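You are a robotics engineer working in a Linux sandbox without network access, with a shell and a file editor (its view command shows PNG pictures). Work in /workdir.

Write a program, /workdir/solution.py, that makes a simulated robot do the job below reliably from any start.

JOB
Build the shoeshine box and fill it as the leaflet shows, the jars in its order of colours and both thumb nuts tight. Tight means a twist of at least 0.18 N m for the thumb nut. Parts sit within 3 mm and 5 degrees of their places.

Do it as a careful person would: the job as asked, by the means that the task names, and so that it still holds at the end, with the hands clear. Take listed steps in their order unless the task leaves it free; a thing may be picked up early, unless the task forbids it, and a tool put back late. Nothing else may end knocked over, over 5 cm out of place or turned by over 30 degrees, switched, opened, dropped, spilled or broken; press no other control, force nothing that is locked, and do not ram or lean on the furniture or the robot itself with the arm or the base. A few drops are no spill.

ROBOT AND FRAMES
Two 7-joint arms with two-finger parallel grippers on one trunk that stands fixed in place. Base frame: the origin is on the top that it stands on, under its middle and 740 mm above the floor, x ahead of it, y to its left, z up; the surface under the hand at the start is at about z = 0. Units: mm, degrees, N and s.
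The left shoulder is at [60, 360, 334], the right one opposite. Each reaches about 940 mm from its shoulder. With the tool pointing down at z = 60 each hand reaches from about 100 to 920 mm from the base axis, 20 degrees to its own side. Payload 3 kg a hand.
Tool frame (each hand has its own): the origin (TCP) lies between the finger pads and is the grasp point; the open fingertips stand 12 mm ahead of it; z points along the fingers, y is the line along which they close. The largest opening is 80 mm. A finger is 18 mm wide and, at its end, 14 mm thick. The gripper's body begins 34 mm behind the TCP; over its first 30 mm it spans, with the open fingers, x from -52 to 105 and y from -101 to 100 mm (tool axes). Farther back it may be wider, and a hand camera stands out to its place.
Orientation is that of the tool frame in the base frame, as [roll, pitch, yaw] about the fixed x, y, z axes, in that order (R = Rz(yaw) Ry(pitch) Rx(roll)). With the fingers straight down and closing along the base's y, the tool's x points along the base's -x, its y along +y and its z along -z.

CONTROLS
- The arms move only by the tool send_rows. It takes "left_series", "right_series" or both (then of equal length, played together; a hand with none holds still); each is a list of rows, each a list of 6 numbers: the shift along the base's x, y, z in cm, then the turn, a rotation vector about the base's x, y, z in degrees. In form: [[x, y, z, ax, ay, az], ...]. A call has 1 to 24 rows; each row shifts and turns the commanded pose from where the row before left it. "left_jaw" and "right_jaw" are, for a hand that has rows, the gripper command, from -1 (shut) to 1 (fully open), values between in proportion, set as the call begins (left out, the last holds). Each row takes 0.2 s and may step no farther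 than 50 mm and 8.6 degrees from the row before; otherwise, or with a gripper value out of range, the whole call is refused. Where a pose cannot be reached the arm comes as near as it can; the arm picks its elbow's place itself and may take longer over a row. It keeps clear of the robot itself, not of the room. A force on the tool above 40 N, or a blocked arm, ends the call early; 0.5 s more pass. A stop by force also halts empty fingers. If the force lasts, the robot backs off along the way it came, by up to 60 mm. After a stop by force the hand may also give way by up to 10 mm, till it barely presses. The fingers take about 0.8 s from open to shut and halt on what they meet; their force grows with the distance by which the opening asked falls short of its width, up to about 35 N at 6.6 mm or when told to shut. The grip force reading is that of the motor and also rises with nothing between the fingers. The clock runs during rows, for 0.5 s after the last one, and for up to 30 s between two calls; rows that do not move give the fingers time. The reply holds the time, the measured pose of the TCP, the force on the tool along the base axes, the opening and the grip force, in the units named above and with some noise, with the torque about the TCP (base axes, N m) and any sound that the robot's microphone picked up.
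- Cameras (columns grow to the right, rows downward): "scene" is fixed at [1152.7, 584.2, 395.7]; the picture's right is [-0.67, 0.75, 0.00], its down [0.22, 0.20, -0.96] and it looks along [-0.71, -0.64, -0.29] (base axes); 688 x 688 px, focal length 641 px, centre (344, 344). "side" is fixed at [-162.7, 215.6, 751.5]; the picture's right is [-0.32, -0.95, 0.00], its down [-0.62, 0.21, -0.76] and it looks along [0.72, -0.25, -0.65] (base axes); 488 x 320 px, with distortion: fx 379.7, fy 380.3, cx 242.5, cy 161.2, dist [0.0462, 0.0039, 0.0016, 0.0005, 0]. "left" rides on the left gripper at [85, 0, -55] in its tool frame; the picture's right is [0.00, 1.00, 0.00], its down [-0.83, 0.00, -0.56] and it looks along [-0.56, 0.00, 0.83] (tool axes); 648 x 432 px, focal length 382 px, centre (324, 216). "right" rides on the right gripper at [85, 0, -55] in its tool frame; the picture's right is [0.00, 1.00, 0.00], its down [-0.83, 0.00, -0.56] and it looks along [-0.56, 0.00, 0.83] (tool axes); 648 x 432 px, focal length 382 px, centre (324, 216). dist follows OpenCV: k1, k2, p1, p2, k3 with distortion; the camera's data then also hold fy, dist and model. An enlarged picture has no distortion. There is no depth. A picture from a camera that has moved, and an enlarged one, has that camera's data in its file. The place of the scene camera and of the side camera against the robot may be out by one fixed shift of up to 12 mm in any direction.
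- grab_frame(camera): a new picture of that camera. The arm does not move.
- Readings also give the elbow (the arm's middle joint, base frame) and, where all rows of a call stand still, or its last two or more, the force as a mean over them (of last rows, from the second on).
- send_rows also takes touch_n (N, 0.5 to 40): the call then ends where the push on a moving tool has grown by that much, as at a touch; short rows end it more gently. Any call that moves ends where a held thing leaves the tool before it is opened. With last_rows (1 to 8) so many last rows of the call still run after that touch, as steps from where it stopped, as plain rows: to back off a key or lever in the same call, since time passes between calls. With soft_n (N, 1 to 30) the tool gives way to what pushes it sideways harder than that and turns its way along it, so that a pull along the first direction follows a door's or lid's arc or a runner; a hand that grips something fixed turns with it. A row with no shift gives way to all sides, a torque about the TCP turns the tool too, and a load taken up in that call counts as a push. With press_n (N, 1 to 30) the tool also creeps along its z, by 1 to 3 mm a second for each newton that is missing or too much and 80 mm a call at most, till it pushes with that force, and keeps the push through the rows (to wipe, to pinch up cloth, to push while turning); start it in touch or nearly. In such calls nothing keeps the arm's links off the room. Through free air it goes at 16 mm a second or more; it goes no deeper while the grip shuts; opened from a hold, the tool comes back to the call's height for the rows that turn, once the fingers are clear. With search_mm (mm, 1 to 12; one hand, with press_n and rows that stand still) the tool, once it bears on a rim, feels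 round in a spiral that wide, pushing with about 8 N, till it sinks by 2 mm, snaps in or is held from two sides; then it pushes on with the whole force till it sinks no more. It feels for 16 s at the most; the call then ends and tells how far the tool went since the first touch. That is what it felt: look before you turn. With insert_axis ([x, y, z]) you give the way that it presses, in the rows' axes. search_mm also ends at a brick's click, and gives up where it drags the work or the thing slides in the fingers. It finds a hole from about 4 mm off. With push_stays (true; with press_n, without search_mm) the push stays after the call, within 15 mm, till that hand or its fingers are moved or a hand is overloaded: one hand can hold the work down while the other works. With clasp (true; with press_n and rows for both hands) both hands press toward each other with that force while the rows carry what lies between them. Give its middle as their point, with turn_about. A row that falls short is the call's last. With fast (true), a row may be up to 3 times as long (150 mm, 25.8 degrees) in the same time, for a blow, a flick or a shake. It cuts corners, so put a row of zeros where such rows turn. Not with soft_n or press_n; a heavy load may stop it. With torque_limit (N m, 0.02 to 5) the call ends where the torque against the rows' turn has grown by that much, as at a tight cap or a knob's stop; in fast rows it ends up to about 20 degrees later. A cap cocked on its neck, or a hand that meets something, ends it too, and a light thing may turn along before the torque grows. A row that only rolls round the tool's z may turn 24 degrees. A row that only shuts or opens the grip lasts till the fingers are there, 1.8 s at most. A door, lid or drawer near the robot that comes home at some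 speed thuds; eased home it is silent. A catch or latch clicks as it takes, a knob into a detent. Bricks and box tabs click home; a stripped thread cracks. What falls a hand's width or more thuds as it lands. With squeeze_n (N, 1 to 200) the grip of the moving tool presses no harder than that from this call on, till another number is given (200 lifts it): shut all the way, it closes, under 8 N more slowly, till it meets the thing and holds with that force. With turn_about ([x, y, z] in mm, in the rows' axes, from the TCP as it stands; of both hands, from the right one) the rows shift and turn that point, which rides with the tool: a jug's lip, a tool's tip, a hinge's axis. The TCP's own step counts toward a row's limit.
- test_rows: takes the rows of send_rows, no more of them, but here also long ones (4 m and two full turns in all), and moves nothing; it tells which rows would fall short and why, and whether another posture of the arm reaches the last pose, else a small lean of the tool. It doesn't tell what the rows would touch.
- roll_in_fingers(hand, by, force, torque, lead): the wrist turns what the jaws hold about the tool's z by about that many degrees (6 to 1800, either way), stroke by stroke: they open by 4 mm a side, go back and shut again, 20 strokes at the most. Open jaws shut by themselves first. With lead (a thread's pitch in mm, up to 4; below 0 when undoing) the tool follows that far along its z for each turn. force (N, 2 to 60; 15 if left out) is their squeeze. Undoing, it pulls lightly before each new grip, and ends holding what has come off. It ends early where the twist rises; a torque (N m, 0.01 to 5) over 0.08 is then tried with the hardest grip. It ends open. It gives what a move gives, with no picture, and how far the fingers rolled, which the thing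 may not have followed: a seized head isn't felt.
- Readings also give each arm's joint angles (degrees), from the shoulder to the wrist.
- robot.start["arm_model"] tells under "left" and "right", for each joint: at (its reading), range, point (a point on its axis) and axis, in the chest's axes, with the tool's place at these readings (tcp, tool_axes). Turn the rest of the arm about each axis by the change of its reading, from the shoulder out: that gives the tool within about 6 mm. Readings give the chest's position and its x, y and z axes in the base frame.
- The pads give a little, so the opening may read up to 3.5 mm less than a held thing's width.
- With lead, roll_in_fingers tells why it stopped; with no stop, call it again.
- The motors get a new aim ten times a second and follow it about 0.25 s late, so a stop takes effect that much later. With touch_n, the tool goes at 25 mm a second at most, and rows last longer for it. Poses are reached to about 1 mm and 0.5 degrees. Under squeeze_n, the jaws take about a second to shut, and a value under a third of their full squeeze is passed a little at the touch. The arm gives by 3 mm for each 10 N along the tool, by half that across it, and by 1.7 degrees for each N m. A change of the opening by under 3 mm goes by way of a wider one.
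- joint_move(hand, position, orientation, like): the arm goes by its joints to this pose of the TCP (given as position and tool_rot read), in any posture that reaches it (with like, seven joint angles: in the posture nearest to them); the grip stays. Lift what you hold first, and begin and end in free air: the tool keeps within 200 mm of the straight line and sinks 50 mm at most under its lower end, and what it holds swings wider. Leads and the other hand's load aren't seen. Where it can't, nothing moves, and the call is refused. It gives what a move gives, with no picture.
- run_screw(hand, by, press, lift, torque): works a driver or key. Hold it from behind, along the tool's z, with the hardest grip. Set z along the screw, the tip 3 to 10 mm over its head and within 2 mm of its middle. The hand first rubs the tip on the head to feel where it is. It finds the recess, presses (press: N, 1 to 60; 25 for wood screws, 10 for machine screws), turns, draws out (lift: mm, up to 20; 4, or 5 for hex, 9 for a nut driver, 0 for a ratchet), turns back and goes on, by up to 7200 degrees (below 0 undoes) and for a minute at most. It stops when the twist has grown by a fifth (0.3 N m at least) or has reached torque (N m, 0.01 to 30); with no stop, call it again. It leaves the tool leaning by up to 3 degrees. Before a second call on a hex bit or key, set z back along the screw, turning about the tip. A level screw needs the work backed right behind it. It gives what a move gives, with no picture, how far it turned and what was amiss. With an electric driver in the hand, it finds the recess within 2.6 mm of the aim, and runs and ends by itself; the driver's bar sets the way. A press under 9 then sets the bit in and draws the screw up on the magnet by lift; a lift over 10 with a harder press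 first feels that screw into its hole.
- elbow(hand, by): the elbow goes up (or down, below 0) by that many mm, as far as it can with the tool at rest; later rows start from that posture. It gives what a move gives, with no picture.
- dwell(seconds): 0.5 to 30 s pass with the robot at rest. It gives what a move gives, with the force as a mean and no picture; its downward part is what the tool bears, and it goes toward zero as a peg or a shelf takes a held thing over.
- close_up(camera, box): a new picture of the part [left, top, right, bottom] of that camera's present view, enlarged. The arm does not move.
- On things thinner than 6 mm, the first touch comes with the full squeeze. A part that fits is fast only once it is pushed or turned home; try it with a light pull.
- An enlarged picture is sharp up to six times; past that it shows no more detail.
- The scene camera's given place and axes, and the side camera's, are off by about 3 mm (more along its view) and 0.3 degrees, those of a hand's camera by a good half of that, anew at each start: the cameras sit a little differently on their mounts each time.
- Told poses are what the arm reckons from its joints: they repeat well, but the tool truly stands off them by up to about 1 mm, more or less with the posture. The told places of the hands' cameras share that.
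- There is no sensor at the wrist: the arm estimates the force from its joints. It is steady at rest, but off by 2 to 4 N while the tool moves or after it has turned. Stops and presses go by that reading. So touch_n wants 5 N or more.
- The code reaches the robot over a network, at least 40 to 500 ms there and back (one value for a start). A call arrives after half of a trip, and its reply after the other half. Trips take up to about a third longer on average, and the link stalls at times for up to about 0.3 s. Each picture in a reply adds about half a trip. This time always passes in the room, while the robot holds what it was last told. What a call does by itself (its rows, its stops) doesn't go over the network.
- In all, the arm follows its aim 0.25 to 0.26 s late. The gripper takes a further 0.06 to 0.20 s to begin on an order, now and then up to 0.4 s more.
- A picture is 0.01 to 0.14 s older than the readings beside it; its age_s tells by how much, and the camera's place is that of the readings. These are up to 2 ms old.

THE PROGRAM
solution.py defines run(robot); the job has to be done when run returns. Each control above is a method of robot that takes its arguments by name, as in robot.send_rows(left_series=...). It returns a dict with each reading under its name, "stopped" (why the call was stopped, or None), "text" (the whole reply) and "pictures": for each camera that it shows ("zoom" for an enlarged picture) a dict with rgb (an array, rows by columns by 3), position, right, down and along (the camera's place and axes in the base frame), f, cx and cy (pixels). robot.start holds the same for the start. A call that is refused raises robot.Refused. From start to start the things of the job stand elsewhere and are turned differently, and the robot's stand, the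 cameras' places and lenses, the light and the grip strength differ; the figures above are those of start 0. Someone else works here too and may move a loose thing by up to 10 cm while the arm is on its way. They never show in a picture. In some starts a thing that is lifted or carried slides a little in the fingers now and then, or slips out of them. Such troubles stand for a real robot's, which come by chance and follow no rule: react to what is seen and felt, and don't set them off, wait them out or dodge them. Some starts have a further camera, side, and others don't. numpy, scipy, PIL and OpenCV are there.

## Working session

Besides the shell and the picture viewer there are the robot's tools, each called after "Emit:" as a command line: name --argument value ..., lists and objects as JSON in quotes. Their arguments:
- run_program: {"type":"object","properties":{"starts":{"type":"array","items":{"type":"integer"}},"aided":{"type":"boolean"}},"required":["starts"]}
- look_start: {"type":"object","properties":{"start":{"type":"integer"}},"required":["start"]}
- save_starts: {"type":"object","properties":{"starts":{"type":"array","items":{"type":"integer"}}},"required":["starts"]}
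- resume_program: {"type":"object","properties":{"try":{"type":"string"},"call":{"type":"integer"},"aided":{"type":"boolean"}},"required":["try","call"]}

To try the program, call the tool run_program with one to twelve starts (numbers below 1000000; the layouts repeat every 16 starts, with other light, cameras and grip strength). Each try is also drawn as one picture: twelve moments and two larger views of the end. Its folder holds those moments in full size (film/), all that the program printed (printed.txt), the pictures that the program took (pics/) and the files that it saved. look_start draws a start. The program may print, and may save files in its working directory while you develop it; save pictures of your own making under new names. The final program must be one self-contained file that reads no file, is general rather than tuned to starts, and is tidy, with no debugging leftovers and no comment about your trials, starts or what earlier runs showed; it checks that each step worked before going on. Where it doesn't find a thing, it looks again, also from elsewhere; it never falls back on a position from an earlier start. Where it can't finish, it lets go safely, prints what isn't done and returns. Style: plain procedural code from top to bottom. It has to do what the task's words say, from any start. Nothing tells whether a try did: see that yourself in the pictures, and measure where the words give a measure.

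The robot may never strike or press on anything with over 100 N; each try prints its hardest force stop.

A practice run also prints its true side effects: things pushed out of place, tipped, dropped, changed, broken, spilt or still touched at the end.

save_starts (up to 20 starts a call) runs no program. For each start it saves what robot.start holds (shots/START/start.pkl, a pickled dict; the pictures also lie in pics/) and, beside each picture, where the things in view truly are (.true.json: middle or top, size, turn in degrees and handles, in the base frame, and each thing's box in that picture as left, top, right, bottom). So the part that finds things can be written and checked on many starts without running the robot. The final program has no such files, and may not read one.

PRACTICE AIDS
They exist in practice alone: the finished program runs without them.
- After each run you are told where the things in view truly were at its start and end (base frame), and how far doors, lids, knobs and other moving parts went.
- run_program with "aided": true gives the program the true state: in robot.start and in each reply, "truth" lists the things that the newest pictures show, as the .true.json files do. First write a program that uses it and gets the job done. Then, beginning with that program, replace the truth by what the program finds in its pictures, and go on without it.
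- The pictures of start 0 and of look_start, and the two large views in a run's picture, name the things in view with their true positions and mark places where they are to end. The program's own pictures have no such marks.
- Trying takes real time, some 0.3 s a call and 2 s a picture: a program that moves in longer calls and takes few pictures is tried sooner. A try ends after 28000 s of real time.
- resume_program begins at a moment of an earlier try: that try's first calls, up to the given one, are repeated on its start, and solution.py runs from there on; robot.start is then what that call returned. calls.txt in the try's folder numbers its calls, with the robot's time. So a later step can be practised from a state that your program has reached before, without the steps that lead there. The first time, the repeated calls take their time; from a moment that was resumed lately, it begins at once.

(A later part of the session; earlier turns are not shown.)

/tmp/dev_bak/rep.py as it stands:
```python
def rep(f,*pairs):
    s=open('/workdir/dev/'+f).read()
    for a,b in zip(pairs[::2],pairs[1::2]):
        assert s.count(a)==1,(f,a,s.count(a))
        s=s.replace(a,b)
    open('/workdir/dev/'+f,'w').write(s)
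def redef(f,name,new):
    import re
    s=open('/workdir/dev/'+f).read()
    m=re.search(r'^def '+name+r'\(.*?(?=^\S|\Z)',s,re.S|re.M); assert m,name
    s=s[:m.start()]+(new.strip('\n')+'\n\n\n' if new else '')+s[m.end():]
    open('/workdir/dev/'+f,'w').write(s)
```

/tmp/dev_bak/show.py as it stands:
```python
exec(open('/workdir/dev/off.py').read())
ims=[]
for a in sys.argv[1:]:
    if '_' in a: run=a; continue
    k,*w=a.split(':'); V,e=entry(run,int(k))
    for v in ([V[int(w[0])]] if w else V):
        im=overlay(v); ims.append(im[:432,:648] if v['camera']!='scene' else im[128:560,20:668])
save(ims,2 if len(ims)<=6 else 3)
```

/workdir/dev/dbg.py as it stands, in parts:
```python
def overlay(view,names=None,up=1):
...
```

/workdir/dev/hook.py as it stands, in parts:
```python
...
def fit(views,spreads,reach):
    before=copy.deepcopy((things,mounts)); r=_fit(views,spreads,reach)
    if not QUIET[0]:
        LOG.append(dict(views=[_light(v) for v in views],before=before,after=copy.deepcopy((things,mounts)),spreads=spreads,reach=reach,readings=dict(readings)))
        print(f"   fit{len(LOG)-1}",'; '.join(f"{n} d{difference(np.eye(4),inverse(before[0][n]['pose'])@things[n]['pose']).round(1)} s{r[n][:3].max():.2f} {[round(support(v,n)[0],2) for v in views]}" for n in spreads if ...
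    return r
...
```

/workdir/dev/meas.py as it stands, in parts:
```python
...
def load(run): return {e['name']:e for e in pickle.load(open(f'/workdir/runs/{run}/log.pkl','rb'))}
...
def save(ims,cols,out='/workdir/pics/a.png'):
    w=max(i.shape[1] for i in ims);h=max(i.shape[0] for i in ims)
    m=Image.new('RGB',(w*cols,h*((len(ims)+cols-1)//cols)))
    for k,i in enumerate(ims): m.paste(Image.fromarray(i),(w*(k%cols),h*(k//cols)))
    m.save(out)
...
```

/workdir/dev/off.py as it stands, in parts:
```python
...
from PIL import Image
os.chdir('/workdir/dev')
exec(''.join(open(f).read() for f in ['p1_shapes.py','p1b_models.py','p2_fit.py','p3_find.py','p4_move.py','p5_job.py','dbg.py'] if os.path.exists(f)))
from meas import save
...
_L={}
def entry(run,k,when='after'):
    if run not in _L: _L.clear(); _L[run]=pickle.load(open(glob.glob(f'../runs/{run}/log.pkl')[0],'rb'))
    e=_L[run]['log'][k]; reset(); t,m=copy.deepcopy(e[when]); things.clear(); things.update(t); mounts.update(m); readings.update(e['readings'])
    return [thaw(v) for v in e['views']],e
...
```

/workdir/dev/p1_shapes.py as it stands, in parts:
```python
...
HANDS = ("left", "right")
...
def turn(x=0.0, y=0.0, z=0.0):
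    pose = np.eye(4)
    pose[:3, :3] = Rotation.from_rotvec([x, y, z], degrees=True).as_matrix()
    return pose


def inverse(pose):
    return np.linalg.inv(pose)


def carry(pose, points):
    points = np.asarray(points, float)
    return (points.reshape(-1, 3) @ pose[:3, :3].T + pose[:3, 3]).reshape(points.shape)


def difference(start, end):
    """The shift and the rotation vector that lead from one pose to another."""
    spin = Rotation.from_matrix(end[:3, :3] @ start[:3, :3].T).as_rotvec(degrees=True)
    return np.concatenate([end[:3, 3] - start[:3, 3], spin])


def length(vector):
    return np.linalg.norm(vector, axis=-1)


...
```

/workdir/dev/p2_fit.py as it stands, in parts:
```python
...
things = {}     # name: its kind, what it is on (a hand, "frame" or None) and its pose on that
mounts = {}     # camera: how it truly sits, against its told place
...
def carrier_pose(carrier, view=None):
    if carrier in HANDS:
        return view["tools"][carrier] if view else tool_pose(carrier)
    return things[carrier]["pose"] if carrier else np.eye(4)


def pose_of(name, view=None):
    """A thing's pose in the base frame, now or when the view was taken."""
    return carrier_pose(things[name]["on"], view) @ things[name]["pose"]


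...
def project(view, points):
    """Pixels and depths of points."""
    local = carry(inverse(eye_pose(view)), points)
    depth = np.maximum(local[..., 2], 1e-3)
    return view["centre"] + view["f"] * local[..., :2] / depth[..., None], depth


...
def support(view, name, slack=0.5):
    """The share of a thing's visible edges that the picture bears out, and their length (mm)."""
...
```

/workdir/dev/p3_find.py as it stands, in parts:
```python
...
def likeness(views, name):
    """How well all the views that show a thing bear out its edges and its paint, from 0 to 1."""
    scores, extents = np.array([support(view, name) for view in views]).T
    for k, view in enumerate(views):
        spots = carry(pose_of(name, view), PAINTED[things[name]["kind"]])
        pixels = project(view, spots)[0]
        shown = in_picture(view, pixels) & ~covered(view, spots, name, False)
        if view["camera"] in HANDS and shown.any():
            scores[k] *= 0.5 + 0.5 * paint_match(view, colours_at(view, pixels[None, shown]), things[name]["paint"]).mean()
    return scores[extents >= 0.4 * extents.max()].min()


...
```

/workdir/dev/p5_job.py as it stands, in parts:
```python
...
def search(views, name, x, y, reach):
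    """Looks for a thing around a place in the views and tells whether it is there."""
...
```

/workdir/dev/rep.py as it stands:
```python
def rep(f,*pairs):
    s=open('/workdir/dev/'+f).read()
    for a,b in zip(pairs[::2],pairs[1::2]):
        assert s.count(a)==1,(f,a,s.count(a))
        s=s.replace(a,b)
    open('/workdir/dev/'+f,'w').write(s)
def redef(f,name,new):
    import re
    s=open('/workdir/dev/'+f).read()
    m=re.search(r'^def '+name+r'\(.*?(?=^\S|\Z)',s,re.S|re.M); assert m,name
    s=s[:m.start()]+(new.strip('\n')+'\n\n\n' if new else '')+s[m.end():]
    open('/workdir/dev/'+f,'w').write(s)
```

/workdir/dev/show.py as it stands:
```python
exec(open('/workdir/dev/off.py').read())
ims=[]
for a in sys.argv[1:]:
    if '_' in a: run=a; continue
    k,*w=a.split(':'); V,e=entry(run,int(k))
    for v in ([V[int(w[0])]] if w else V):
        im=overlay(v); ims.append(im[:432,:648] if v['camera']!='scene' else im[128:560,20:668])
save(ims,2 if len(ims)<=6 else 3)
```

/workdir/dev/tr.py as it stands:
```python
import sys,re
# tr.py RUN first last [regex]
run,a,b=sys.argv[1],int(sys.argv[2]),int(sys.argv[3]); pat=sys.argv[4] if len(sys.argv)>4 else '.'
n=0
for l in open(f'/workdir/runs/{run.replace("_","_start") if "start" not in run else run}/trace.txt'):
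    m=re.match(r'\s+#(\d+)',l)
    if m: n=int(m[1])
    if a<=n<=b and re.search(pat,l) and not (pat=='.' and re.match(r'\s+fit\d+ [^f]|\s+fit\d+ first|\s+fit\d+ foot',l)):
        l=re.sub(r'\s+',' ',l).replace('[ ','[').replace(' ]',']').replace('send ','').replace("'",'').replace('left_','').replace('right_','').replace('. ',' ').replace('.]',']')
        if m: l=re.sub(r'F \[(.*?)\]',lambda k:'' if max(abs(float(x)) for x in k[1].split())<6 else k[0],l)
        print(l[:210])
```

```bash
cd /workdir/dev; export OMP_NUM_THREADS=1 OPENBLAS_NUM_THREADS=1; cat dbg.py meas.py; python3 show.py 015_start21 320 324 332
```

```text
def overlay(view,names=None,up=1):
    im=(255*(np.clip(view['image']/max(np.percentile(view['image'],99),1),0,1))**0.8).astype(np.uint8)
    if up!=1: im=cv2.resize(im,None,fx=up,fy=up,interpolation=cv2.INTER_CUBIC)
    im=np.ascontiguousarray(im)
    for n in (names or things):
        e=visible_edges(view,n)
        if len(e['points'])<1: continue
        o,s=edge_candidates(view,e,1.0); w=np.hypot(.3*e['scale'],.8)[:,None]
        ok=(s*np.exp(-.5*(o/w)**2)).max(1)>.3
        for p,k in zip(e['pixels'],ok):
            q=np.round((p+.5)*up-.5).astype(int); im[q[1],q[0]]=(0,255,255) if k else (255,0,255)
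    return im
def crop(view,name,up=3,size=(300,600)):
    im=overlay(view,[name],up); q=project(view,carry(pose_of(name,view),shape_of(name)['corners']))[0].clip(0,view['image'].shape[1::-1])*up
    m=(np.all(im==(0,255,255),-1)|np.all(im==(255,0,255),-1)); k=np.ones((2,2),np.uint8); d=cv2.dilate(im*m[...,None].astype(np.uint8),k); im=np.where(cv2.dilate(m.astype(np.uint8),k)[...,None]>0,d,im)
    return cv2.getRectSubPix(im,size,tuple(((q.min(0)+q.max(0))/2).round()+.5))
import pickle,numpy as np,cv2
from PIL import Image
def load(run): return {e['name']:e for e in pickle.load(open(f'/workdir/runs/{run}/log.pkl','rb'))}
def proj(c,p):
    d=np.array(p,float)-c['position']; z=d@c['along']
    return np.stack([c['cx']+c['f']*(d@c['right'])/z,c['cy']+c['f']*(d@c['down'])/z],-1)
def ortho(c,o,hu,hv,s,U=(0,1,0),V=(1,0,0),grid=5,gam=0.7,lab=(0,0)):
    u=np.arange(-hu*s,hu*s)/s;v=np.arange(-hv*s,hv*s)/s
    P=np.array(o,float)+u[None,:,None]*np.array(U)+v[:,None,None]*np.array(V)
    q=(proj(c,P)-0.5).astype(np.float32)
    im=cv2.remap(c['rgb'],q[...,0],q[...,1],cv2.INTER_CUBIC)
    im=(255*(im/255.)**gam).astype(np.uint8)
    ov=im.copy()
    for g in range(-400,400,grid):
        x=int(round((g-lab[0]+hu)*s));y=int(round((g-lab[1]+hv)*s))
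        cv2.line(ov,(x,0),(x,9999),(0,255,255),1);cv2.line(ov,(0,y),(9999,y),(0,255,255),1)
    im=cv2.addWeighted(im,.8,ov,.2,0)
    for g in range(-400,400,grid*2):
        x=int(round((g-lab[0]+hu)*s));y=int(round((g-lab[1]+hv)*s))
        cv2.putText(im,str(g),(x+1,10),0,.35,(255,255,0));cv2.putText(im,str(g),(0,y-1),0,.35,(255,255,0))
    return im
def save(ims,cols,out='/workdir/pics/a.png'):
    w=max(i.shape[1] for i in ims);h=max(i.shape[0] for i in ims)
    m=Image.new('RGB',(w*cols,h*((len(ims)+cols-1)//cols)))
    for k,i in enumerate(ims): m.paste(Image.fromarray(i),(w*(k%cols),h*(k//cols)))
    m.save(out)
def gam(im,g=0.7): return (255*(im/255.)**g).astype(np.uint8)
```

View /workdir/pics/a.png

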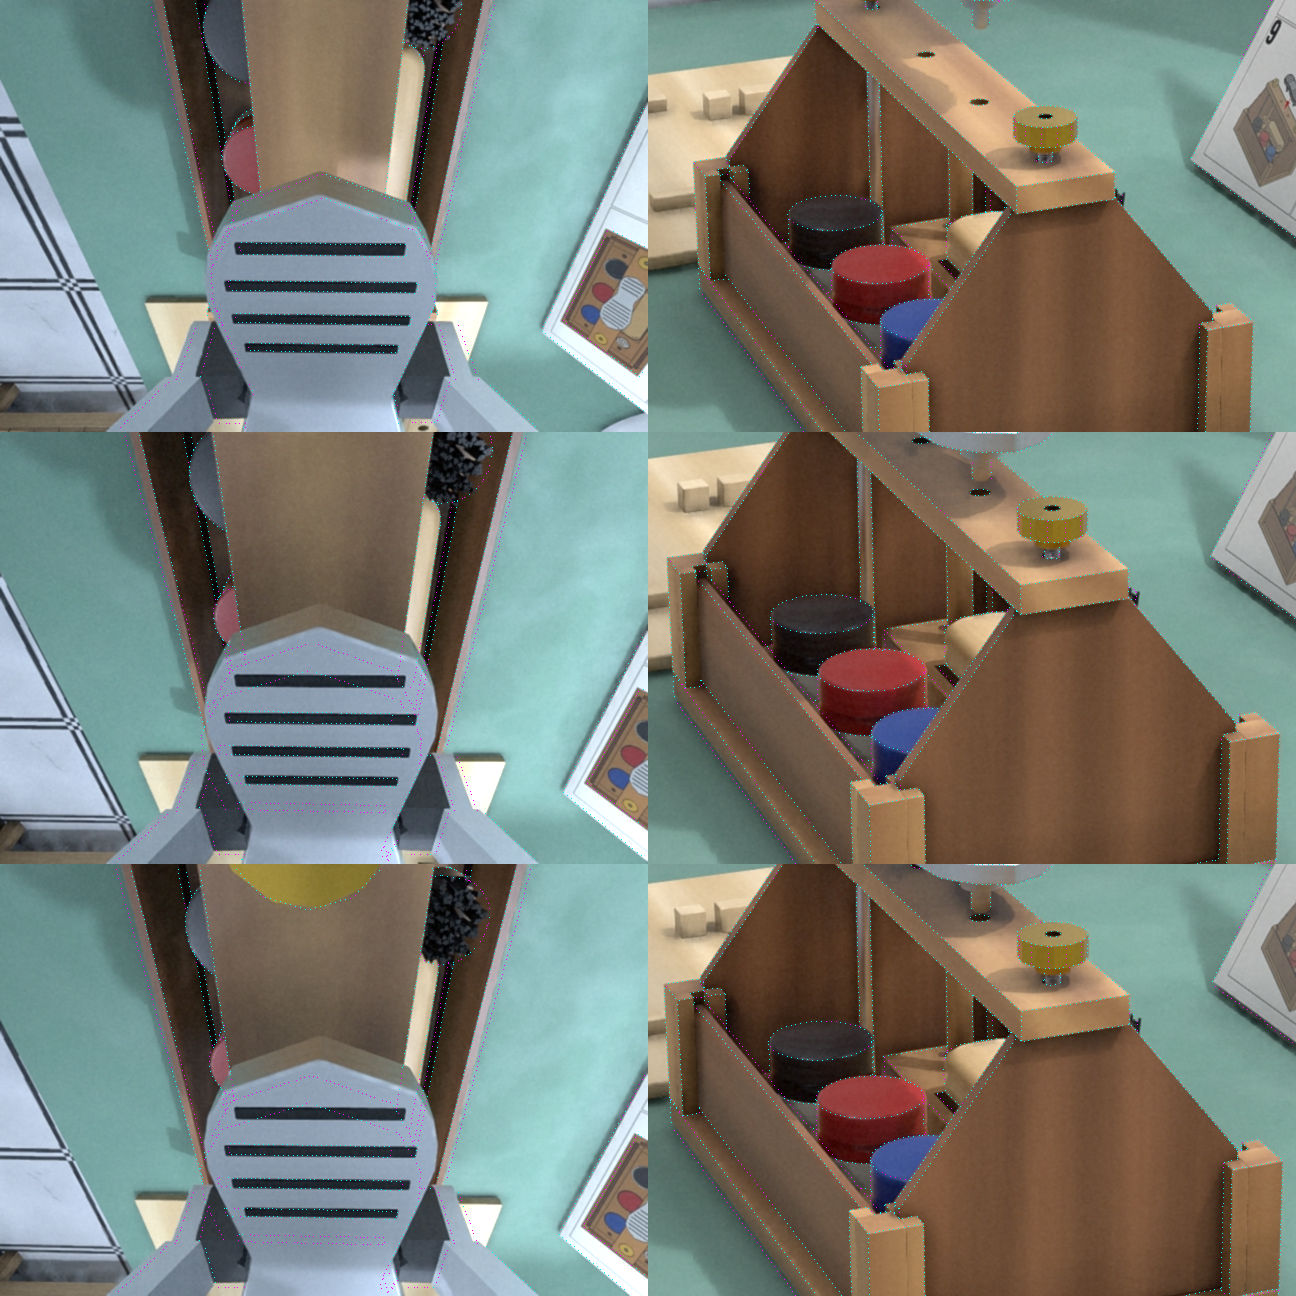

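```bash
cd /workdir/dev; export OMP_NUM_THREADS=1 OPENBLAS_NUM_THREADS=1; python3 show.py 015_start27 194 210 195
```

```text
(no output)
```

View /workdir/pics/a.png

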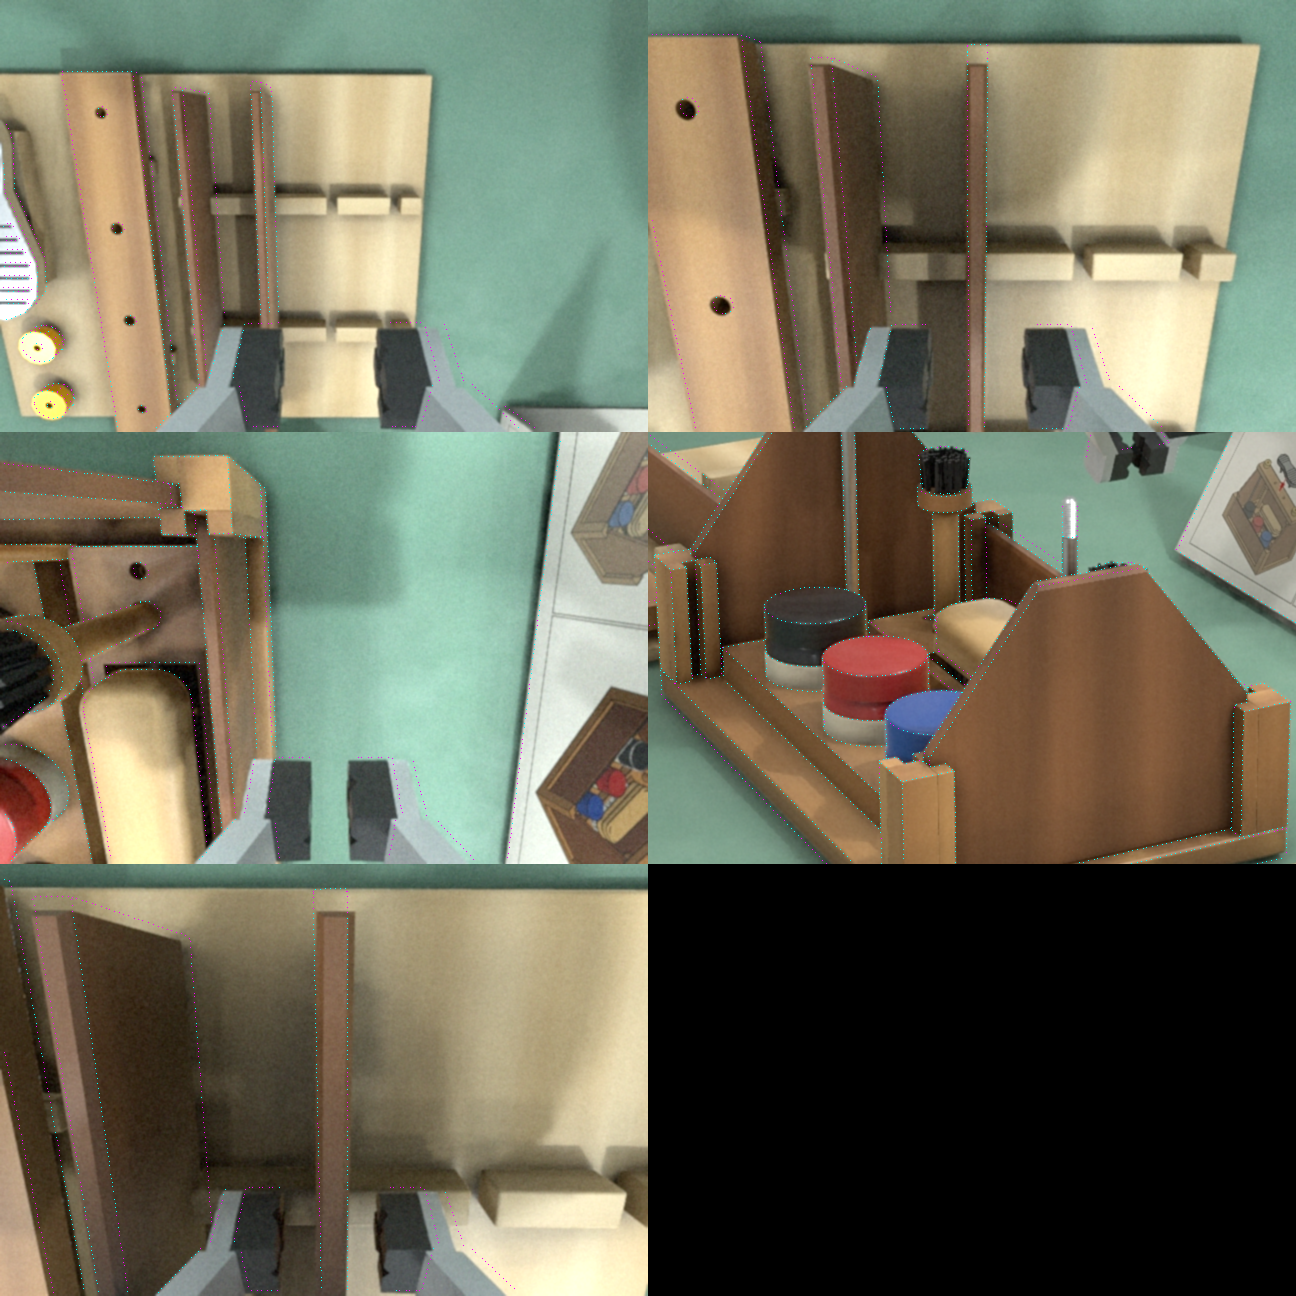

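```bash
cd /workdir/dev; export OMP_NUM_THREADS=1 OPENBLAS_NUM_THREADS=1
python3 - <<'E'
from rep import *
rep('p3_find.py','''    return scores[extents >= 0.4 * extents.max()].min()
''','''    mean = scores @ extents / (extents.sum() + 1)
    return 0.25 * mean + 0.75 * ((scores * extents + 40 * mean) / (extents + 40)).min()
''')
E
cat > t_hyp.py <<'E'
exec(open('/workdir/dev/off.py').read())
for run in sys.argv[1:]:
    V,e=entry(run,0)
    for k,e in enumerate(_L[run]['log']):
        if 'name' not in e or e['views'][-1]['camera']!='scene': continue
        V,e=entry(run,k,'before'); n=e['name']; p0=things[n]['pose']; R=[]
        held=things[n]['on'] in HANDS
        for pose in (e['poses'][:9]+e['poses'][9::9] if held else e['poses']):
            things[n]['pose']=inverse(carrier_pose(things[n]['on'],V[0]))@pose
            if not R: p0=things[n]['pose']
            fit(V,{n:e['spread']},e['reach']); R.append((likeness(V,n),difference(np.eye(4),inverse(p0)@things[n]['pose']),[support(v,n) for v in V]))
        b=max(R,key=lambda r:r[0])
        if not held or R[0][0]<.5 or (length(b[1]-R[0][1])>1.5 and b[0]>R[0][0]+.01) or length(R[0][1])>3:
            print(run[-2:],k,n,'H' if held else 'S',f'{R[0][0]:.2f}',R[0][1].round(1),[f'{a:.2f}/{b_:.0f}' for a,b_ in R[0][2]],*((f'| {b[0]:.2f}',b[1].round(1)) if length(b[1]-R[0][1])>1.5 else ()),flush=True)
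E
(python3 t_hyp.py 015_start21 015_start25 015_start27 > /tmp/h1 &  python3 t_hyp.py 015_start28 015_start29 015_start30 > /tmp/h2; wait); cat /tmp/h1 /tmp/h2 | tr -s ' ' | tr -d "'" | grep ' H ' | sort -k3,4
```

```text
30 126 first dauber H 0.75 [ 2.8 -3.2 0.2 -0. -0.4 0. ] [0.78/215, 0.84/235]
21 206 first side panel H 0.80 [-2.8 0.5 2.1 -0.4 0. 0.1] [0.92/152, 0.79/411]
21 230 first side panel H 0.35 [ 7.9 1. -2.7 0.3 2.6 0.1] [0.85/158, 0.32/411] | 0.73 [ 9. 1. -12.3 0.2 -0.1 0.1]
25 199 first side panel H 0.81 [ 0.7 -0.4 3.6 -0.2 0. 0.1] [0.87/156, 0.80/507]
27 198 first side panel H 0.75 [-4.9 0.3 4.2 -0.5 -0.2 0.1] [0.76/139, 0.76/436]
28 201 first side panel H 0.81 [-4.4 0.9 1.6 -0.5 -0.2 0.1] [0.87/144, 0.81/516]
29 200 first side panel H 0.73 [-3.8 1. 3.1 -0.2 0.3 0.1] [0.77/154, 0.75/541]
30 198 first side panel H 0.79 [-3.8 -1.3 2.6 -0.2 -0.2 0.1] [0.89/149, 0.78/496]
30 206 first side panel H 0.70 [-3.2 -0. 1.7 -0.2 1.5 -0.2] [0.87/147, 0.70/338]
30 210 first side panel H 0.68 [ 2.2 -0.5 -0.2 -0. 0.1 0.4] [0.81/152, 0.68/347] | 0.69 [ 0.2 -0.1 -0. -0.3 0.4 0. ]
30 214 first side panel H 0.71 [-2.9 0.1 1.6 -0.2 1.9 -0.2] [0.86/150, 0.71/313] | 0.74 [-4.1 0.7 3. 0.2 2.9 -0.3]
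21 328 footrest H 0.61 [-0.3 -0.1 0.1 0.1 0.1 -0.1] [0.56/407, 0.83/1053] | 0.80 [-6.8 1.8 -2.1 -0.1 0.3 0.3]
21 332 footrest H 0.61 [ 0.1 -0.1 -0.2 -0. 0. -0. ] [0.56/408, 0.83/1047] | 0.79 [-6.4 1.8 -2.3 -0.1 0.1 0.5]
21 336 footrest H 0.62 [-0. -0. 0.1 0.2 0.1 -0.1] [0.56/410, 0.83/1043] | 0.77 [-6.5 1.8 -2. 0. 0.2 0.5]
21 340 footrest H 0.61 [-0.5 0.2 -0.1 0. 0.2 0.1] [0.56/409, 0.83/1049] | 0.79 [-6.9 2. -2.2 -0.1 0.3 0.6]
21 344 footrest H 0.61 [-0.1 -0.5 0.2 0.1 0.3 -0.1] [0.56/408, 0.84/1043] | 0.79 [-6.5 1.3 -1.9 -0.1 0.4 0.4]
21 348 footrest H 0.61 [-0.1 0.3 0. -0. 0.3 0.1] [0.55/409, 0.84/1046] | 0.80 [-6.5 2.3 -2.1 -0.1 0.4 0.4]
21 352 footrest H 0.61 [-0.2 -0.2 -0.3 -0.1 -0. -0.1] [0.56/408, 0.84/1045] | 0.79 [-6.5 1.6 -2.5 -0.2 0.1 0.5]
21 356 footrest H 0.59 [ 0. -0.2 0.3 0.1 0.1 -0.1] [0.55/407, 0.83/1043] | 0.79 [-6.4 1.6 -1.8 -0. 0.2 0.5]
21 360 footrest H 0.59 [-0.2 0.2 0.2 0. 0.5 0.1] [0.55/411, 0.83/1054] | 0.79 [-6.5 2.1 -1.8 -0.1 0.6 0.4]
21 364 footrest H 0.59 [-0.3 -0.2 -0.3 0.1 0.1 -0.1] [0.55/404, 0.83/1044] | 0.79 [-6.6 1.7 -2.4 -0. 0.2 0.3]
21 368 footrest H 0.58 [ 0.2 -0.3 -0.1 0. 0.3 0. ] [0.54/404, 0.84/1039] | 0.79 [-6.1 1.8 -2.2 -0. 0.4 0.3]
21 372 footrest H 0.57 [-0.6 0. 0.1 0. 0.4 0. ] [0.54/405, 0.84/1039] | 0.79 [-6.9 2.1 -1.9 -0. 0.5 0.2]
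29 28 jar holder H 0.53 [ 0.2 0. 0.2 -0.1 -0. -0. ] [0.49/350, 0.91/374] | 0.57 [-0.3 0.1 -0. 1.2 -0.9 0.3]
30 28 jar holder H 0.45 [-0.1 0.4 -0.2 0.3 -0.3 0. ] [0.92/358, 0.38/403]
21 160 second dauber H 0.71 [ 0.3 0.4 -0.4 0. -0.6 -0. ] [0.79/175, 0.74/203] | 0.73 [ 4. 0.5 -1.1 0. -3.5 -0. ]
29 190 second end panel H 0.64 [ 0.9 0.1 -1.2 0. -0.7 -0. ] [0.82/183, 0.62/407] | 0.66 [ 1.5 1.4 -1.6 0.7 -0.9 -0.4]
21 248 second side panel H 0.72 [-0.8 0.8 6.5 -0. 0.2 -0.1] [0.94/149, 0.70/335]
25 217 second side panel H 0.79 [ 1.1 -0.2 5.8 0.1 -0.3 -0.1] [0.89/152, 0.78/426]
30 232 second side panel H 0.69 [-0.6 -0.8 3.3 0.1 -0. -0.1] [0.92/154, 0.68/414]
30 250 top bar H 0.70 [-0.2 -0.4 -2.9 -0.5 -0.5 0.2] [0.61/179, 0.97/365]
```

```bash
cd /workdir/dev; python3 tr.py 015_30 309 336 | grep -v 'fit\|measure' | cut -c1-150; echo;  python3 tr.py 015_30 372 400 | grep -v 'fit\|measure' | cut -c1-150; cat /tmp/h1 /tmp/h2 | tr -s ' ' | tr -d "'" | grep ' S ' | sort -k3,4 | python3 -c "
import sys,re
for l in sys.stdin:
    m=re.search(r' S (\S+) \[(.*?)\]',l); d=[float(x) for x in m[2].split()]
    if float(m[1])<.55 or max(map(abs,d))>1.4 or '|' in l: print(l,end='')"
```

```text
 #310 599s r10 [413.7 -142.3 113.2] [-179.2 -19.8 -89.6]  w 5.6 E-297 
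 best202 first side panel on right L=0.74 d[1.8 -0.1 1.5 0 -0.4 0.3] at [412 -93 77] lean 1 
 #313 604s r1 [413.7 -141 108.1] [180 -19.4 -89.9]  w 5.6 E-295 
 #314 605s r5 {touch_n: 10} [413.7 -141.7 97.5] [-180 -18.8 -89.9]  w 5.6 E-293 
 best206 first side panel on right L=0.70 d[-3.2 -0 1.7 -0.2 1.5 -0.2] at [412 -88 64] lean 2 
 #317 611s r5 [414.1 -143.6 111.5] [-179.4 -21.6 -90.1]  w 5.6 E-294 
 best210 first side panel on right L=0.68 d[2.2 -0.5 -0.2 -0 0.1 0.4] at [412 -94 75] lean 0 
 #320 616s r1 [414 -140.9 108.9] [-179.1 -21.2 -90.2]  w 5.6 E-293 
 #321 620s r18 {touch_n: 10} [413.4 -141.3 96.4] [-179.1 -20.5 -90.1]  w 5.6 E-291 
 best214 first side panel on right L=0.74 d[-4.1 0.7 3 0.2 2.9 -0.3] at [412 -87 64] lean 4 
 #324 626s r5 [413.5 -143.6 111.7] [-179.7 -24.4 -89.6]  w 5.6 E-291 
 best218 first side panel on right L=0.73 d[0.8 -0 0 0.1 0.1 0.1] at [412 -92 75] lean 0 
 #327 630s r1 [413.4 -142.1 108.1] [-179.8 -23.9 -89.9]  w 5.6 E-290 
 #328 635s r18 {touch_n: 10} [413.6 -143 95.8] [-179.9 -23.9 -89.6]  w 5.6 E-286 
 best222 first side panel on right L=0.72 d[-1.5 0.2 0.9 0.2 0.1 -0.1] at [412 -90 61] lean 0 
 #331 642s r16 {touch_n: 10} [413.7 -143.1 58.4] [-179.9 -23.6 -89.5]  w 5.6 E-275 
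 > put(right,first side panel)=True 
 #332 644s r2 {jaw: -0.76} [413.8 -143.1 58.2] [-179.9 -23.6 -89.5]  w 9.2 E-275 
 #333 646s r6 [413.5 -142.1 102.7] [179.9 -23.9 -89.9]  w 9.2 E-288 
 #334 647s r2 [373.6 -142.4 117.8] [-179.9 -23.9 -89.9]  w 9.2 E-296 
 best226 first side panel on frame L=0.65 d[1.5 -0.9 -9.7 0.6 -0.4 0.2] at [412 -90 15] lean 1 
 > sits(first side panel)=True[-0.1 -0.6 -0.2 0.8 0.2 0.4] 
== second side panel after call 336 
 > plan right grip 0 in 0.1s 

 #372 720s r16 [486.8 -69.7 204.1] [179.9 -20.2 -89]  w 43.6 E-283 
 best250 top bar on right L=0.60 d[-0.2 -0.4 -2.9 -0.5 -0.5 0.2] at [487 -90 192] lean 1 
 #375 726s r6 [487.9 -70.3 177.7] [-179.1 -19.7 -89.9]  w 43.6 E-279 
 best254 top bar on right L=0.92 d[0.2 -0.2 0.2 -0.1 0 -0] at [487 -91 167] lean 0 
 #378 732s r1 [487 -69.2 173.5] [-179.6 -19.4 -89.7]  w 43.6 E-278 
 #379 733s r1 [487.9 -69.9 174.1] [-179.1 -19.5 -90.3]  w 43.6 E-278 
 #380 734s r1 [487.7 -70.1 173.4] [-179.2 -19.5 -89.7]  w 43.6 E-278 
 #381 735s r1 [488 -68.9 174] [-179.2 -19.4 -89.8]  w 43.6 E-278 
 #382 736s r1 [488.1 -69 173.6] [-179.2 -19.4 -90.3]  w 43.6 E-278 
 #383 737s r5 {touch_n: 10} [487.7 -69.6 162.1] [-179.2 -19.4 -90.2]  w 43.6 E-275 
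 best258 top bar on right L=0.58 d[-1 0.3 -0.8 -0.1 -1.1 -0.3] at [487 -90 151] lean 1 
 #386 743s r8 {touch_n: 10} [487.6 -69.7 156.3] [-179.2 -19.6 -90.2]  w 43.6 E-274 stopped in row 6 (right hand) touch 
 #387 745s r5 {touch_n: 10} [487.5 -69.7 156.3] [-179.2 -19.5 -90.2]  w 43.6 E-274 stopped in row 3 (right hand) touch 
 > put(right,top bar)=True 
 #388 746s r2 {jaw: 0.45} [487.5 -69.7 156.2] [-179.2 -19.5 -90.2]  w 57.8 E-274 
 #389 748s r6 [487.2 -69.6 201] [-179.2 -19.5 -90.2]  w 57.8 E-284 
 #390 749s r2 [447.8 -69.7 201.7] [-179 -19.5 -90.2]  w 57.8 E-290 
 best262 top bar on frame L=0.83 d[0.2 -0.1 -0.2 -0.3 -0 0.1] at [487 -90 146] lean 0 
 > sits(top bar)=False[-0.1 -0.3 10 -0.4 -0 -0.5] 
 > plan right grip 0 in 0.2s 
 #393 754s r9 {jaw: 0.45} [446.2 -109.8 284.9] [179.8 -19.9 -89.7]  w 57.8 E-319 
 #395 756s r5 [486.8 -110.1 284.5] [179.7 -20 -89.7]  w 57.8 E-310 
 #396 758s r5 [486.5 -110.2 201] [-179.9 -19.6 -89.3]  w 57.8 E-297 
 best264 top bar on frame L=0.80 d[0.1 0.4 -0.2 0.6 -0 -0] at [487 -90 146] lean 1 
 #398 763s r15 {touch_n: 10} [487.8 -110.7 154.7] [-179.5 -19.9 -90]  w 57.8 E-288 
 best265 top bar on frame L=0.84 d[2.7 -1.1 3.2 -0 0.1 0.2] at [486 -93 149] lean 1 
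 #400 765s r2 {jaw: -1.0} [487.5 -110.5 154.3] [-179.1 -20.3 -90]  w 43.9 E-287 
25 67 black jar S 0.87 [-1.6 -0.8 0.2 -0.1 0.2 -0. ] [0.91/223, 0.87/217]
30 120 brush S 0.78 [-0.8 -0.2 -2.1 0.4 0.3 0.2] [0.96/245, 0.76/220]
21 54 brush holder S 0.82 [ 1.7 -2. 0.4 -0.2 -0.3 -0.5] [0.85/957, 0.84/825]
27 48 brush holder S 0.78 [ 0.3 -1.8 -0.1 -0.1 -0.1 -0.5] [0.88/942, 0.76/846]
30 48 brush holder S 0.73 [-0. -1.6 0.7 0.3 -0.2 -0.5] [0.84/963, 0.84/904]
30 138 first dauber S 0.63 [-0.1 -0.5 2. -0.3 0.1 0. ] [0.69/182, 0.74/255]
21 296 first nut S 0.73 [-1.7 -1.3 5.2 -0.1 -0.3 0.2] [0.78/173, 0.72/165]
25 265 first nut S 0.72 [-3. -0.2 5.4 -0.2 -0.2 0.5] [0.75/173, 0.72/167]
28 267 first nut S 0.72 [-0.8 -1.8 5.1 -0. -0.2 0.2] [0.76/171, 0.71/162]
29 266 first nut S 0.37 [ 3.5 -0.4 2.3 0.4 -0.5 -0.1] [0.60/169, 0.32/164] | 0.72 [ 1. -2.2 5.8 0. -0. 0.1]
30 298 first nut S 0.31 [ 0.8 -0.1 -3.1 -0.1 -0.1 0. ] [0.37/164, 0.43/155] | 0.72 [ 1. 0. 5.8 0. -0.2 0.2]
29 212 first side panel S 0.48 [-0.2 0.5 -0.4 0.7 0.2 0. ] [0.53/340, 0.74/139]
29 302 footrest S 0.76 [ 2.2 -0.9 0.1 0.2 -0.3 0.1] [0.88/855, 0.75/1066]
30 334 footrest S 0.83 [ 1.8 -0.4 0.2 -0.1 -0.2 0.1] [0.90/894, 0.82/1092]
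25 32 jar holder S 0.87 [ 0. -1.8 -0.5 -0.1 -0.2 0.4] [0.88/791, 0.88/721]
25 157 second dauber S 0.61 [-0.1 -1.6 0.6 -0.1 0.1 -0. ] [0.71/169, 0.73/218]
29 158 second dauber S 0.53 [ 0.3 0.8 1.1 -0.1 -0.6 0. ] [0.60/168, 0.82/229]
27 192 second end panel S 0.54 [-0.7 0.4 0.5 0.3 0. 0.3] [0.54/340, 0.61/291]
21 314 second nut S 0.71 [-1.3 -0.7 6. -0. -0.4 0.2] [0.80/172, 0.70/167]
25 283 second nut S 0.76 [-3.3 0.1 6.2 0.1 -0.3 0.4] [0.81/170, 0.75/169]
28 285 second nut S 0.71 [-0.8 -2.1 5.6 0.2 -0. 0.1] [0.81/169, 0.69/169]
29 284 second nut S 0.35 [ 3.2 -0.5 2.7 0.5 -0. -0.1] [0.61/171, 0.29/166] | 0.68 [ 1. -2.2 6.2 0.1 -0.1 1.9]
30 316 second nut S 0.27 [ 0.6 0.7 -2.9 0.2 -0.2 0.1] [0.34/162, 0.34/154] | 0.73 [ 0.7 0.7 5.9 0. -0.1 0.1]
21 260 second side panel S 0.51 [ 0. -1. 1.2 -0.2 -0.9 0.5] [0.59/328, 0.52/341]
28 231 second side panel S 0.49 [ 0.5 -0.3 0.7 -1.1 -0.1 -0. ] [0.65/324, 0.48/430]
30 244 second side panel S 0.53 [-0.5 0.4 0.4 -1.3 0.5 0.1] [0.67/315, 0.54/390]
21 278 top bar S 0.82 [-2.3 0.7 1.5 0.2 0.1 -0.1] [0.79/436, 0.97/584]
29 248 top bar S 0.80 [-2.4 1. -0.8 0.1 0.1 -0. ] [0.77/427, 0.95/677]
30 262 top bar S 0.41 [ 0.9 0.8 1.1 -0.5 0.1 -0.4] [0.53/478, 0.39/640] | 0.85 [-0.1 -0.6 11.8 -0.1 0. -0.4]
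```

```bash
cd /workdir/dev; export OMP_NUM_THREADS=1 OPENBLAS_NUM_THREADS=1
cat > /tmp/v.py <<'E'
exec(open('/workdir/dev/off.py').read())
ims=[]
def cr(v,p,up,size=(320,300)):
    im=overlay(v,None,up); q=(project(v,np.array([p]))[0][0]+.5)*up
    m=(np.all(im==(0,255,255),-1)|np.all(im==(255,0,255),-1)); k=np.ones((2,2),np.uint8); d=cv2.dilate(im*m[...,None].astype(np.uint8),k); im=np.where(cv2.dilate(m.astype(np.uint8),k)[...,None]>0,d,im)
    return cv2.getRectSubPix(im,size,tuple(q.round()+.5))
for k in (199,203,219):
    V,e=entry('015_start30',k); n='first side panel'; P=pose_of(n)
    ims+=[cr(V[0],carry(P,(123,0,50)),3),cr(V[1],carry(P,(123,0,25)),3),cr(V[1],carry(P,(-123,0,25)),2)]
    print(things[n]['pose'][:3,3],carry(inverse(pose_of('frame'))@P,[(-123.8,0,0),(123.8,0,0)]))
save(ims,3)
E
python3 /tmp/v.py
```

```text
Traceback (most recent call last):
  File "/tmp/v.py", line 1, in <module>
    exec(open('/workdir/dev/off.py').read())
    ~~~~^^^^^^^^^^^^^^^^^^^^^^^^^^^^^^^^^^^^
  File "<string>", line 6, in <module>
ModuleNotFoundError: No module named 'meas'
```

View /workdir/pics/a.png

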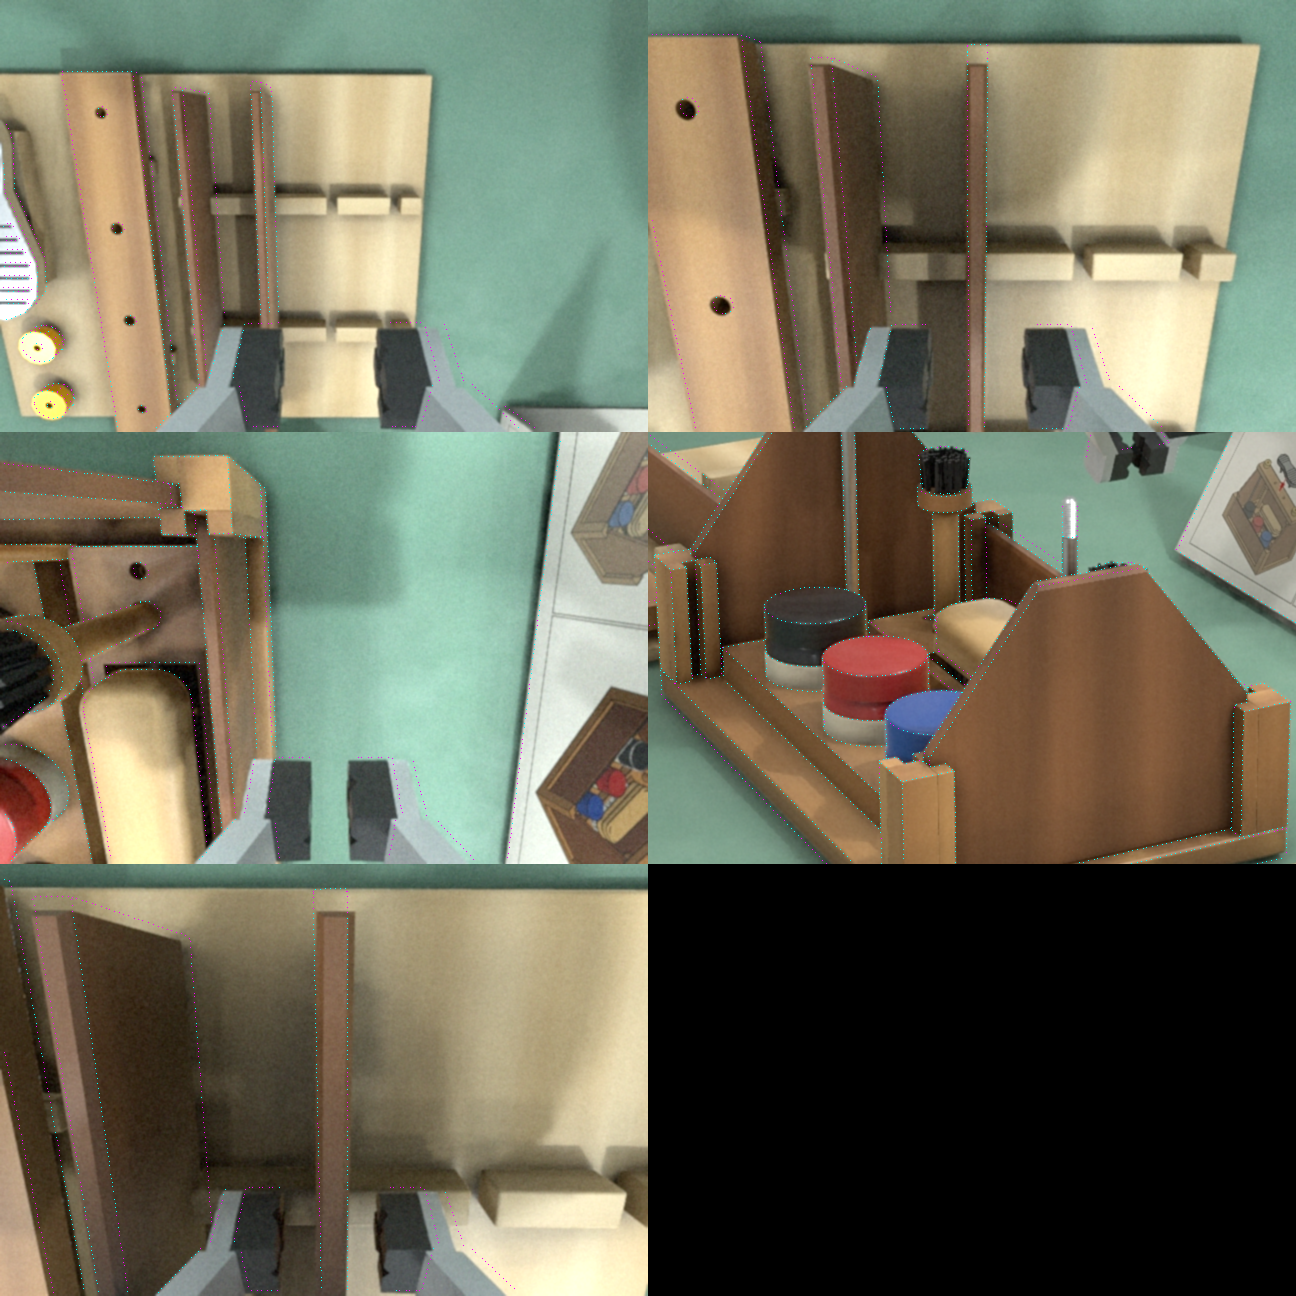

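```bash
cd /workdir/dev; export OMP_NUM_THREADS=1 OPENBLAS_NUM_THREADS=1
sed -i "s#^os.chdir('/workdir/dev')#os.chdir('/workdir/dev'); sys.path.insert(0,'/workdir/dev')#" off.py
cat >> dbg.py <<'E'
def cr(v,p,up,size=(320,300),names=None):
    im=overlay(v,names,up); q=(project(v,np.array([p]))[0][0]+.5)*up
    m=(np.all(im==(0,255,255),-1)|np.all(im==(255,0,255),-1)); k=np.ones((2,2),np.uint8); d=cv2.dilate(im*m[...,None].astype(np.uint8),k); im=np.where(cv2.dilate(m.astype(np.uint8),k)[...,None]>0,d,im)
    return cv2.getRectSubPix(im,size,tuple(q.round()+.5))
E
python3 /tmp/v.py
```

```text
[-61.11   1.55  18.38] [[ 126.32   75.8   153.12]
 [-121.28   75.17  153.64]]
[-59.42   1.44  17.39] [[ 122.67   76.06   75.48]
 [-124.92   74.17   77.22]]
[-61.79   1.27  11.8 ] [[ 122.56   75.85   74.34]
 [-125.03   74.9    76.03]]
```

View /workdir/pics/a.png

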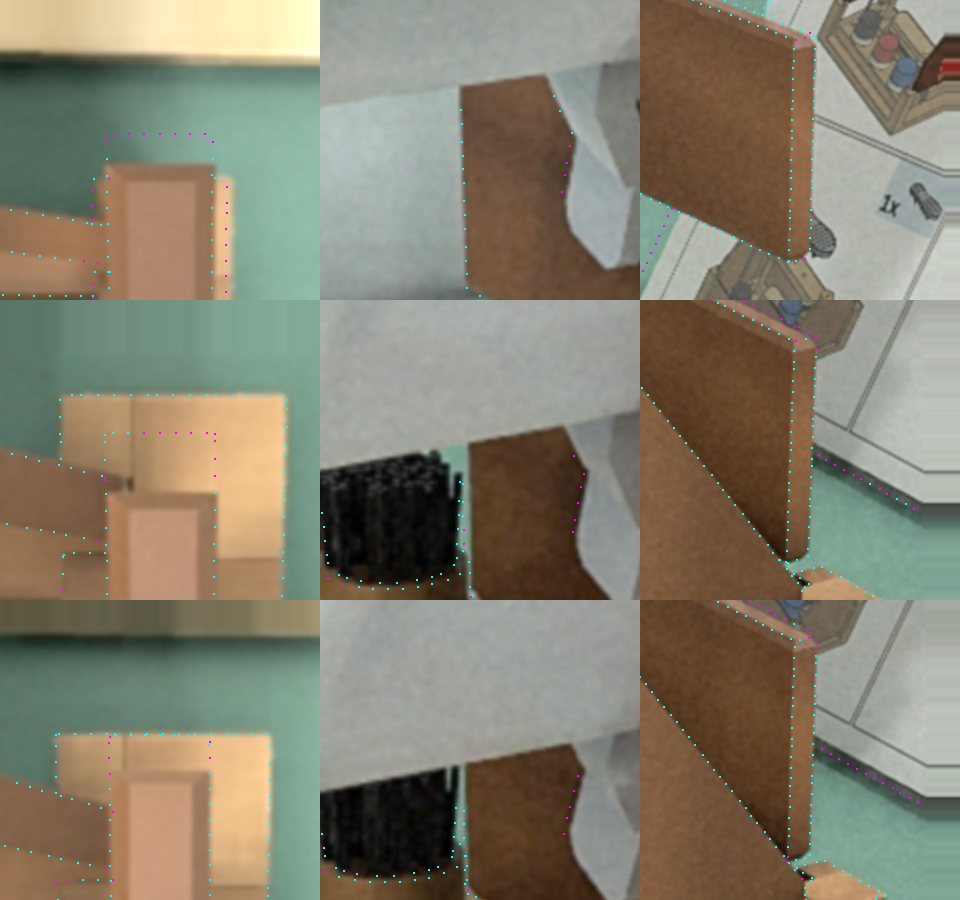

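```bash
cd /workdir/dev; export OMP_NUM_THREADS=1 OPENBLAS_NUM_THREADS=1
cat > /tmp/v.py <<'E'
exec(open('/workdir/dev/off.py').read())
for t in json.load(open(glob.glob('../shots/3/pics/*scene*.true.json')[0]))['things']: print(t['name'],t.get('size'),end='; ')
ims=[]
for k in (179,191,199,203,219):
    V,e=entry('015_start30',k)
    print(k,{m:difference(np.eye(4),mounts[m]).round(2) for m in mounts},difference(turn(z=90),pose_of('frame')))
V,e=entry('015_start30',203)
save([overlay(V[1],None,2)[100:1200], overlay(V[0],None,2)[:500]],1)
E
python3 /tmp/v.py
```

```text
shine box frame [280.0, 172.0, 162.0]; side panel [248.0, 6.0, 50.0]; end panel [141.0, 6.0, 122.0]; dauber [25.0, 25.0, 103.0]; side panel [248.0, 6.0, 50.0]; end panel [141.0, 6.0, 122.0]; dauber [25.0, 25.0, 103.0]; jar holder [228.0, 56.0, 16.0]; brush holder [228.0, 56.0, 16.0]; black shoe cream jar [46.0, 46.0, 48.0]; red shoe cream jar [46.0, 46.0, 48.0]; blue shoe cream jar [46.0, 46.0, 48.0]; buffing brush [125.0, 40.0, 39.0]; top bar [272.0, 44.0, 12.0]; footrest [144.0, 56.0, 32.0]; thumb nut [27.0, 27.0, 14.0]; 179 {'left': array([ 1.62,  1.59, -0.98, -0.01,  0.01,  0.04]), 'right': array([-0.66,  1.21,  0.95, -0.  ,  0.01,  0.01]), 'scene': array([  1.62, -10.45,  -0.36,   0.  ,  -0.2 ,   0.09])} [489.16 -90.69  -0.98   0.08  -0.15   0.8 ]
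191 {'left': array([ 1.62,  1.59, -0.98, -0.01,  0.01,  0.04]), 'right': array([-0.66,  1.21,  0.95, -0.  ,  0.01,  0.01]), 'scene': array([-1.7 , -9.48, -1.22,  0.14,  0.  , -0.01])} [488.54 -91.34  -0.1    0.08   0.03   0.67]
199 {'left': array([ 1.62,  1.59, -0.98, -0.01,  0.01,  0.04]), 'right': array([-0.66,  1.21,  0.95, -0.  ,  0.01,  0.01]), 'scene': array([  0.99, -10.81,  -1.  ,  -0.01,  -0.06,  -0.1 ])} [487.42 -89.93  -1.1    0.2    0.02   0.76]
203 {'left': array([ 1.62,  1.59, -0.98, -0.01,  0.01,  0.04]), 'right': array([-0.66,  1.21,  0.95, -0.  ,  0.01,  0.01]), 'scene': array([-3.52, -9.41, -1.1 ,  0.15,  0.21, -0.13])} [486.94 -90.33   0.03   0.13   0.23   0.51]
219 {'left': array([ 1.62,  1.59, -0.98, -0.01,  0.01,  0.04]), 'right': array([-0.66,  1.21,  0.95, -0.  ,  0.01,  0.01]), 'scene': array([-2.27, -7.9 , -1.1 ,  0.23,  0.14, -0.08])} [487.02 -90.24  -0.05   0.04   0.22   0.53]
```

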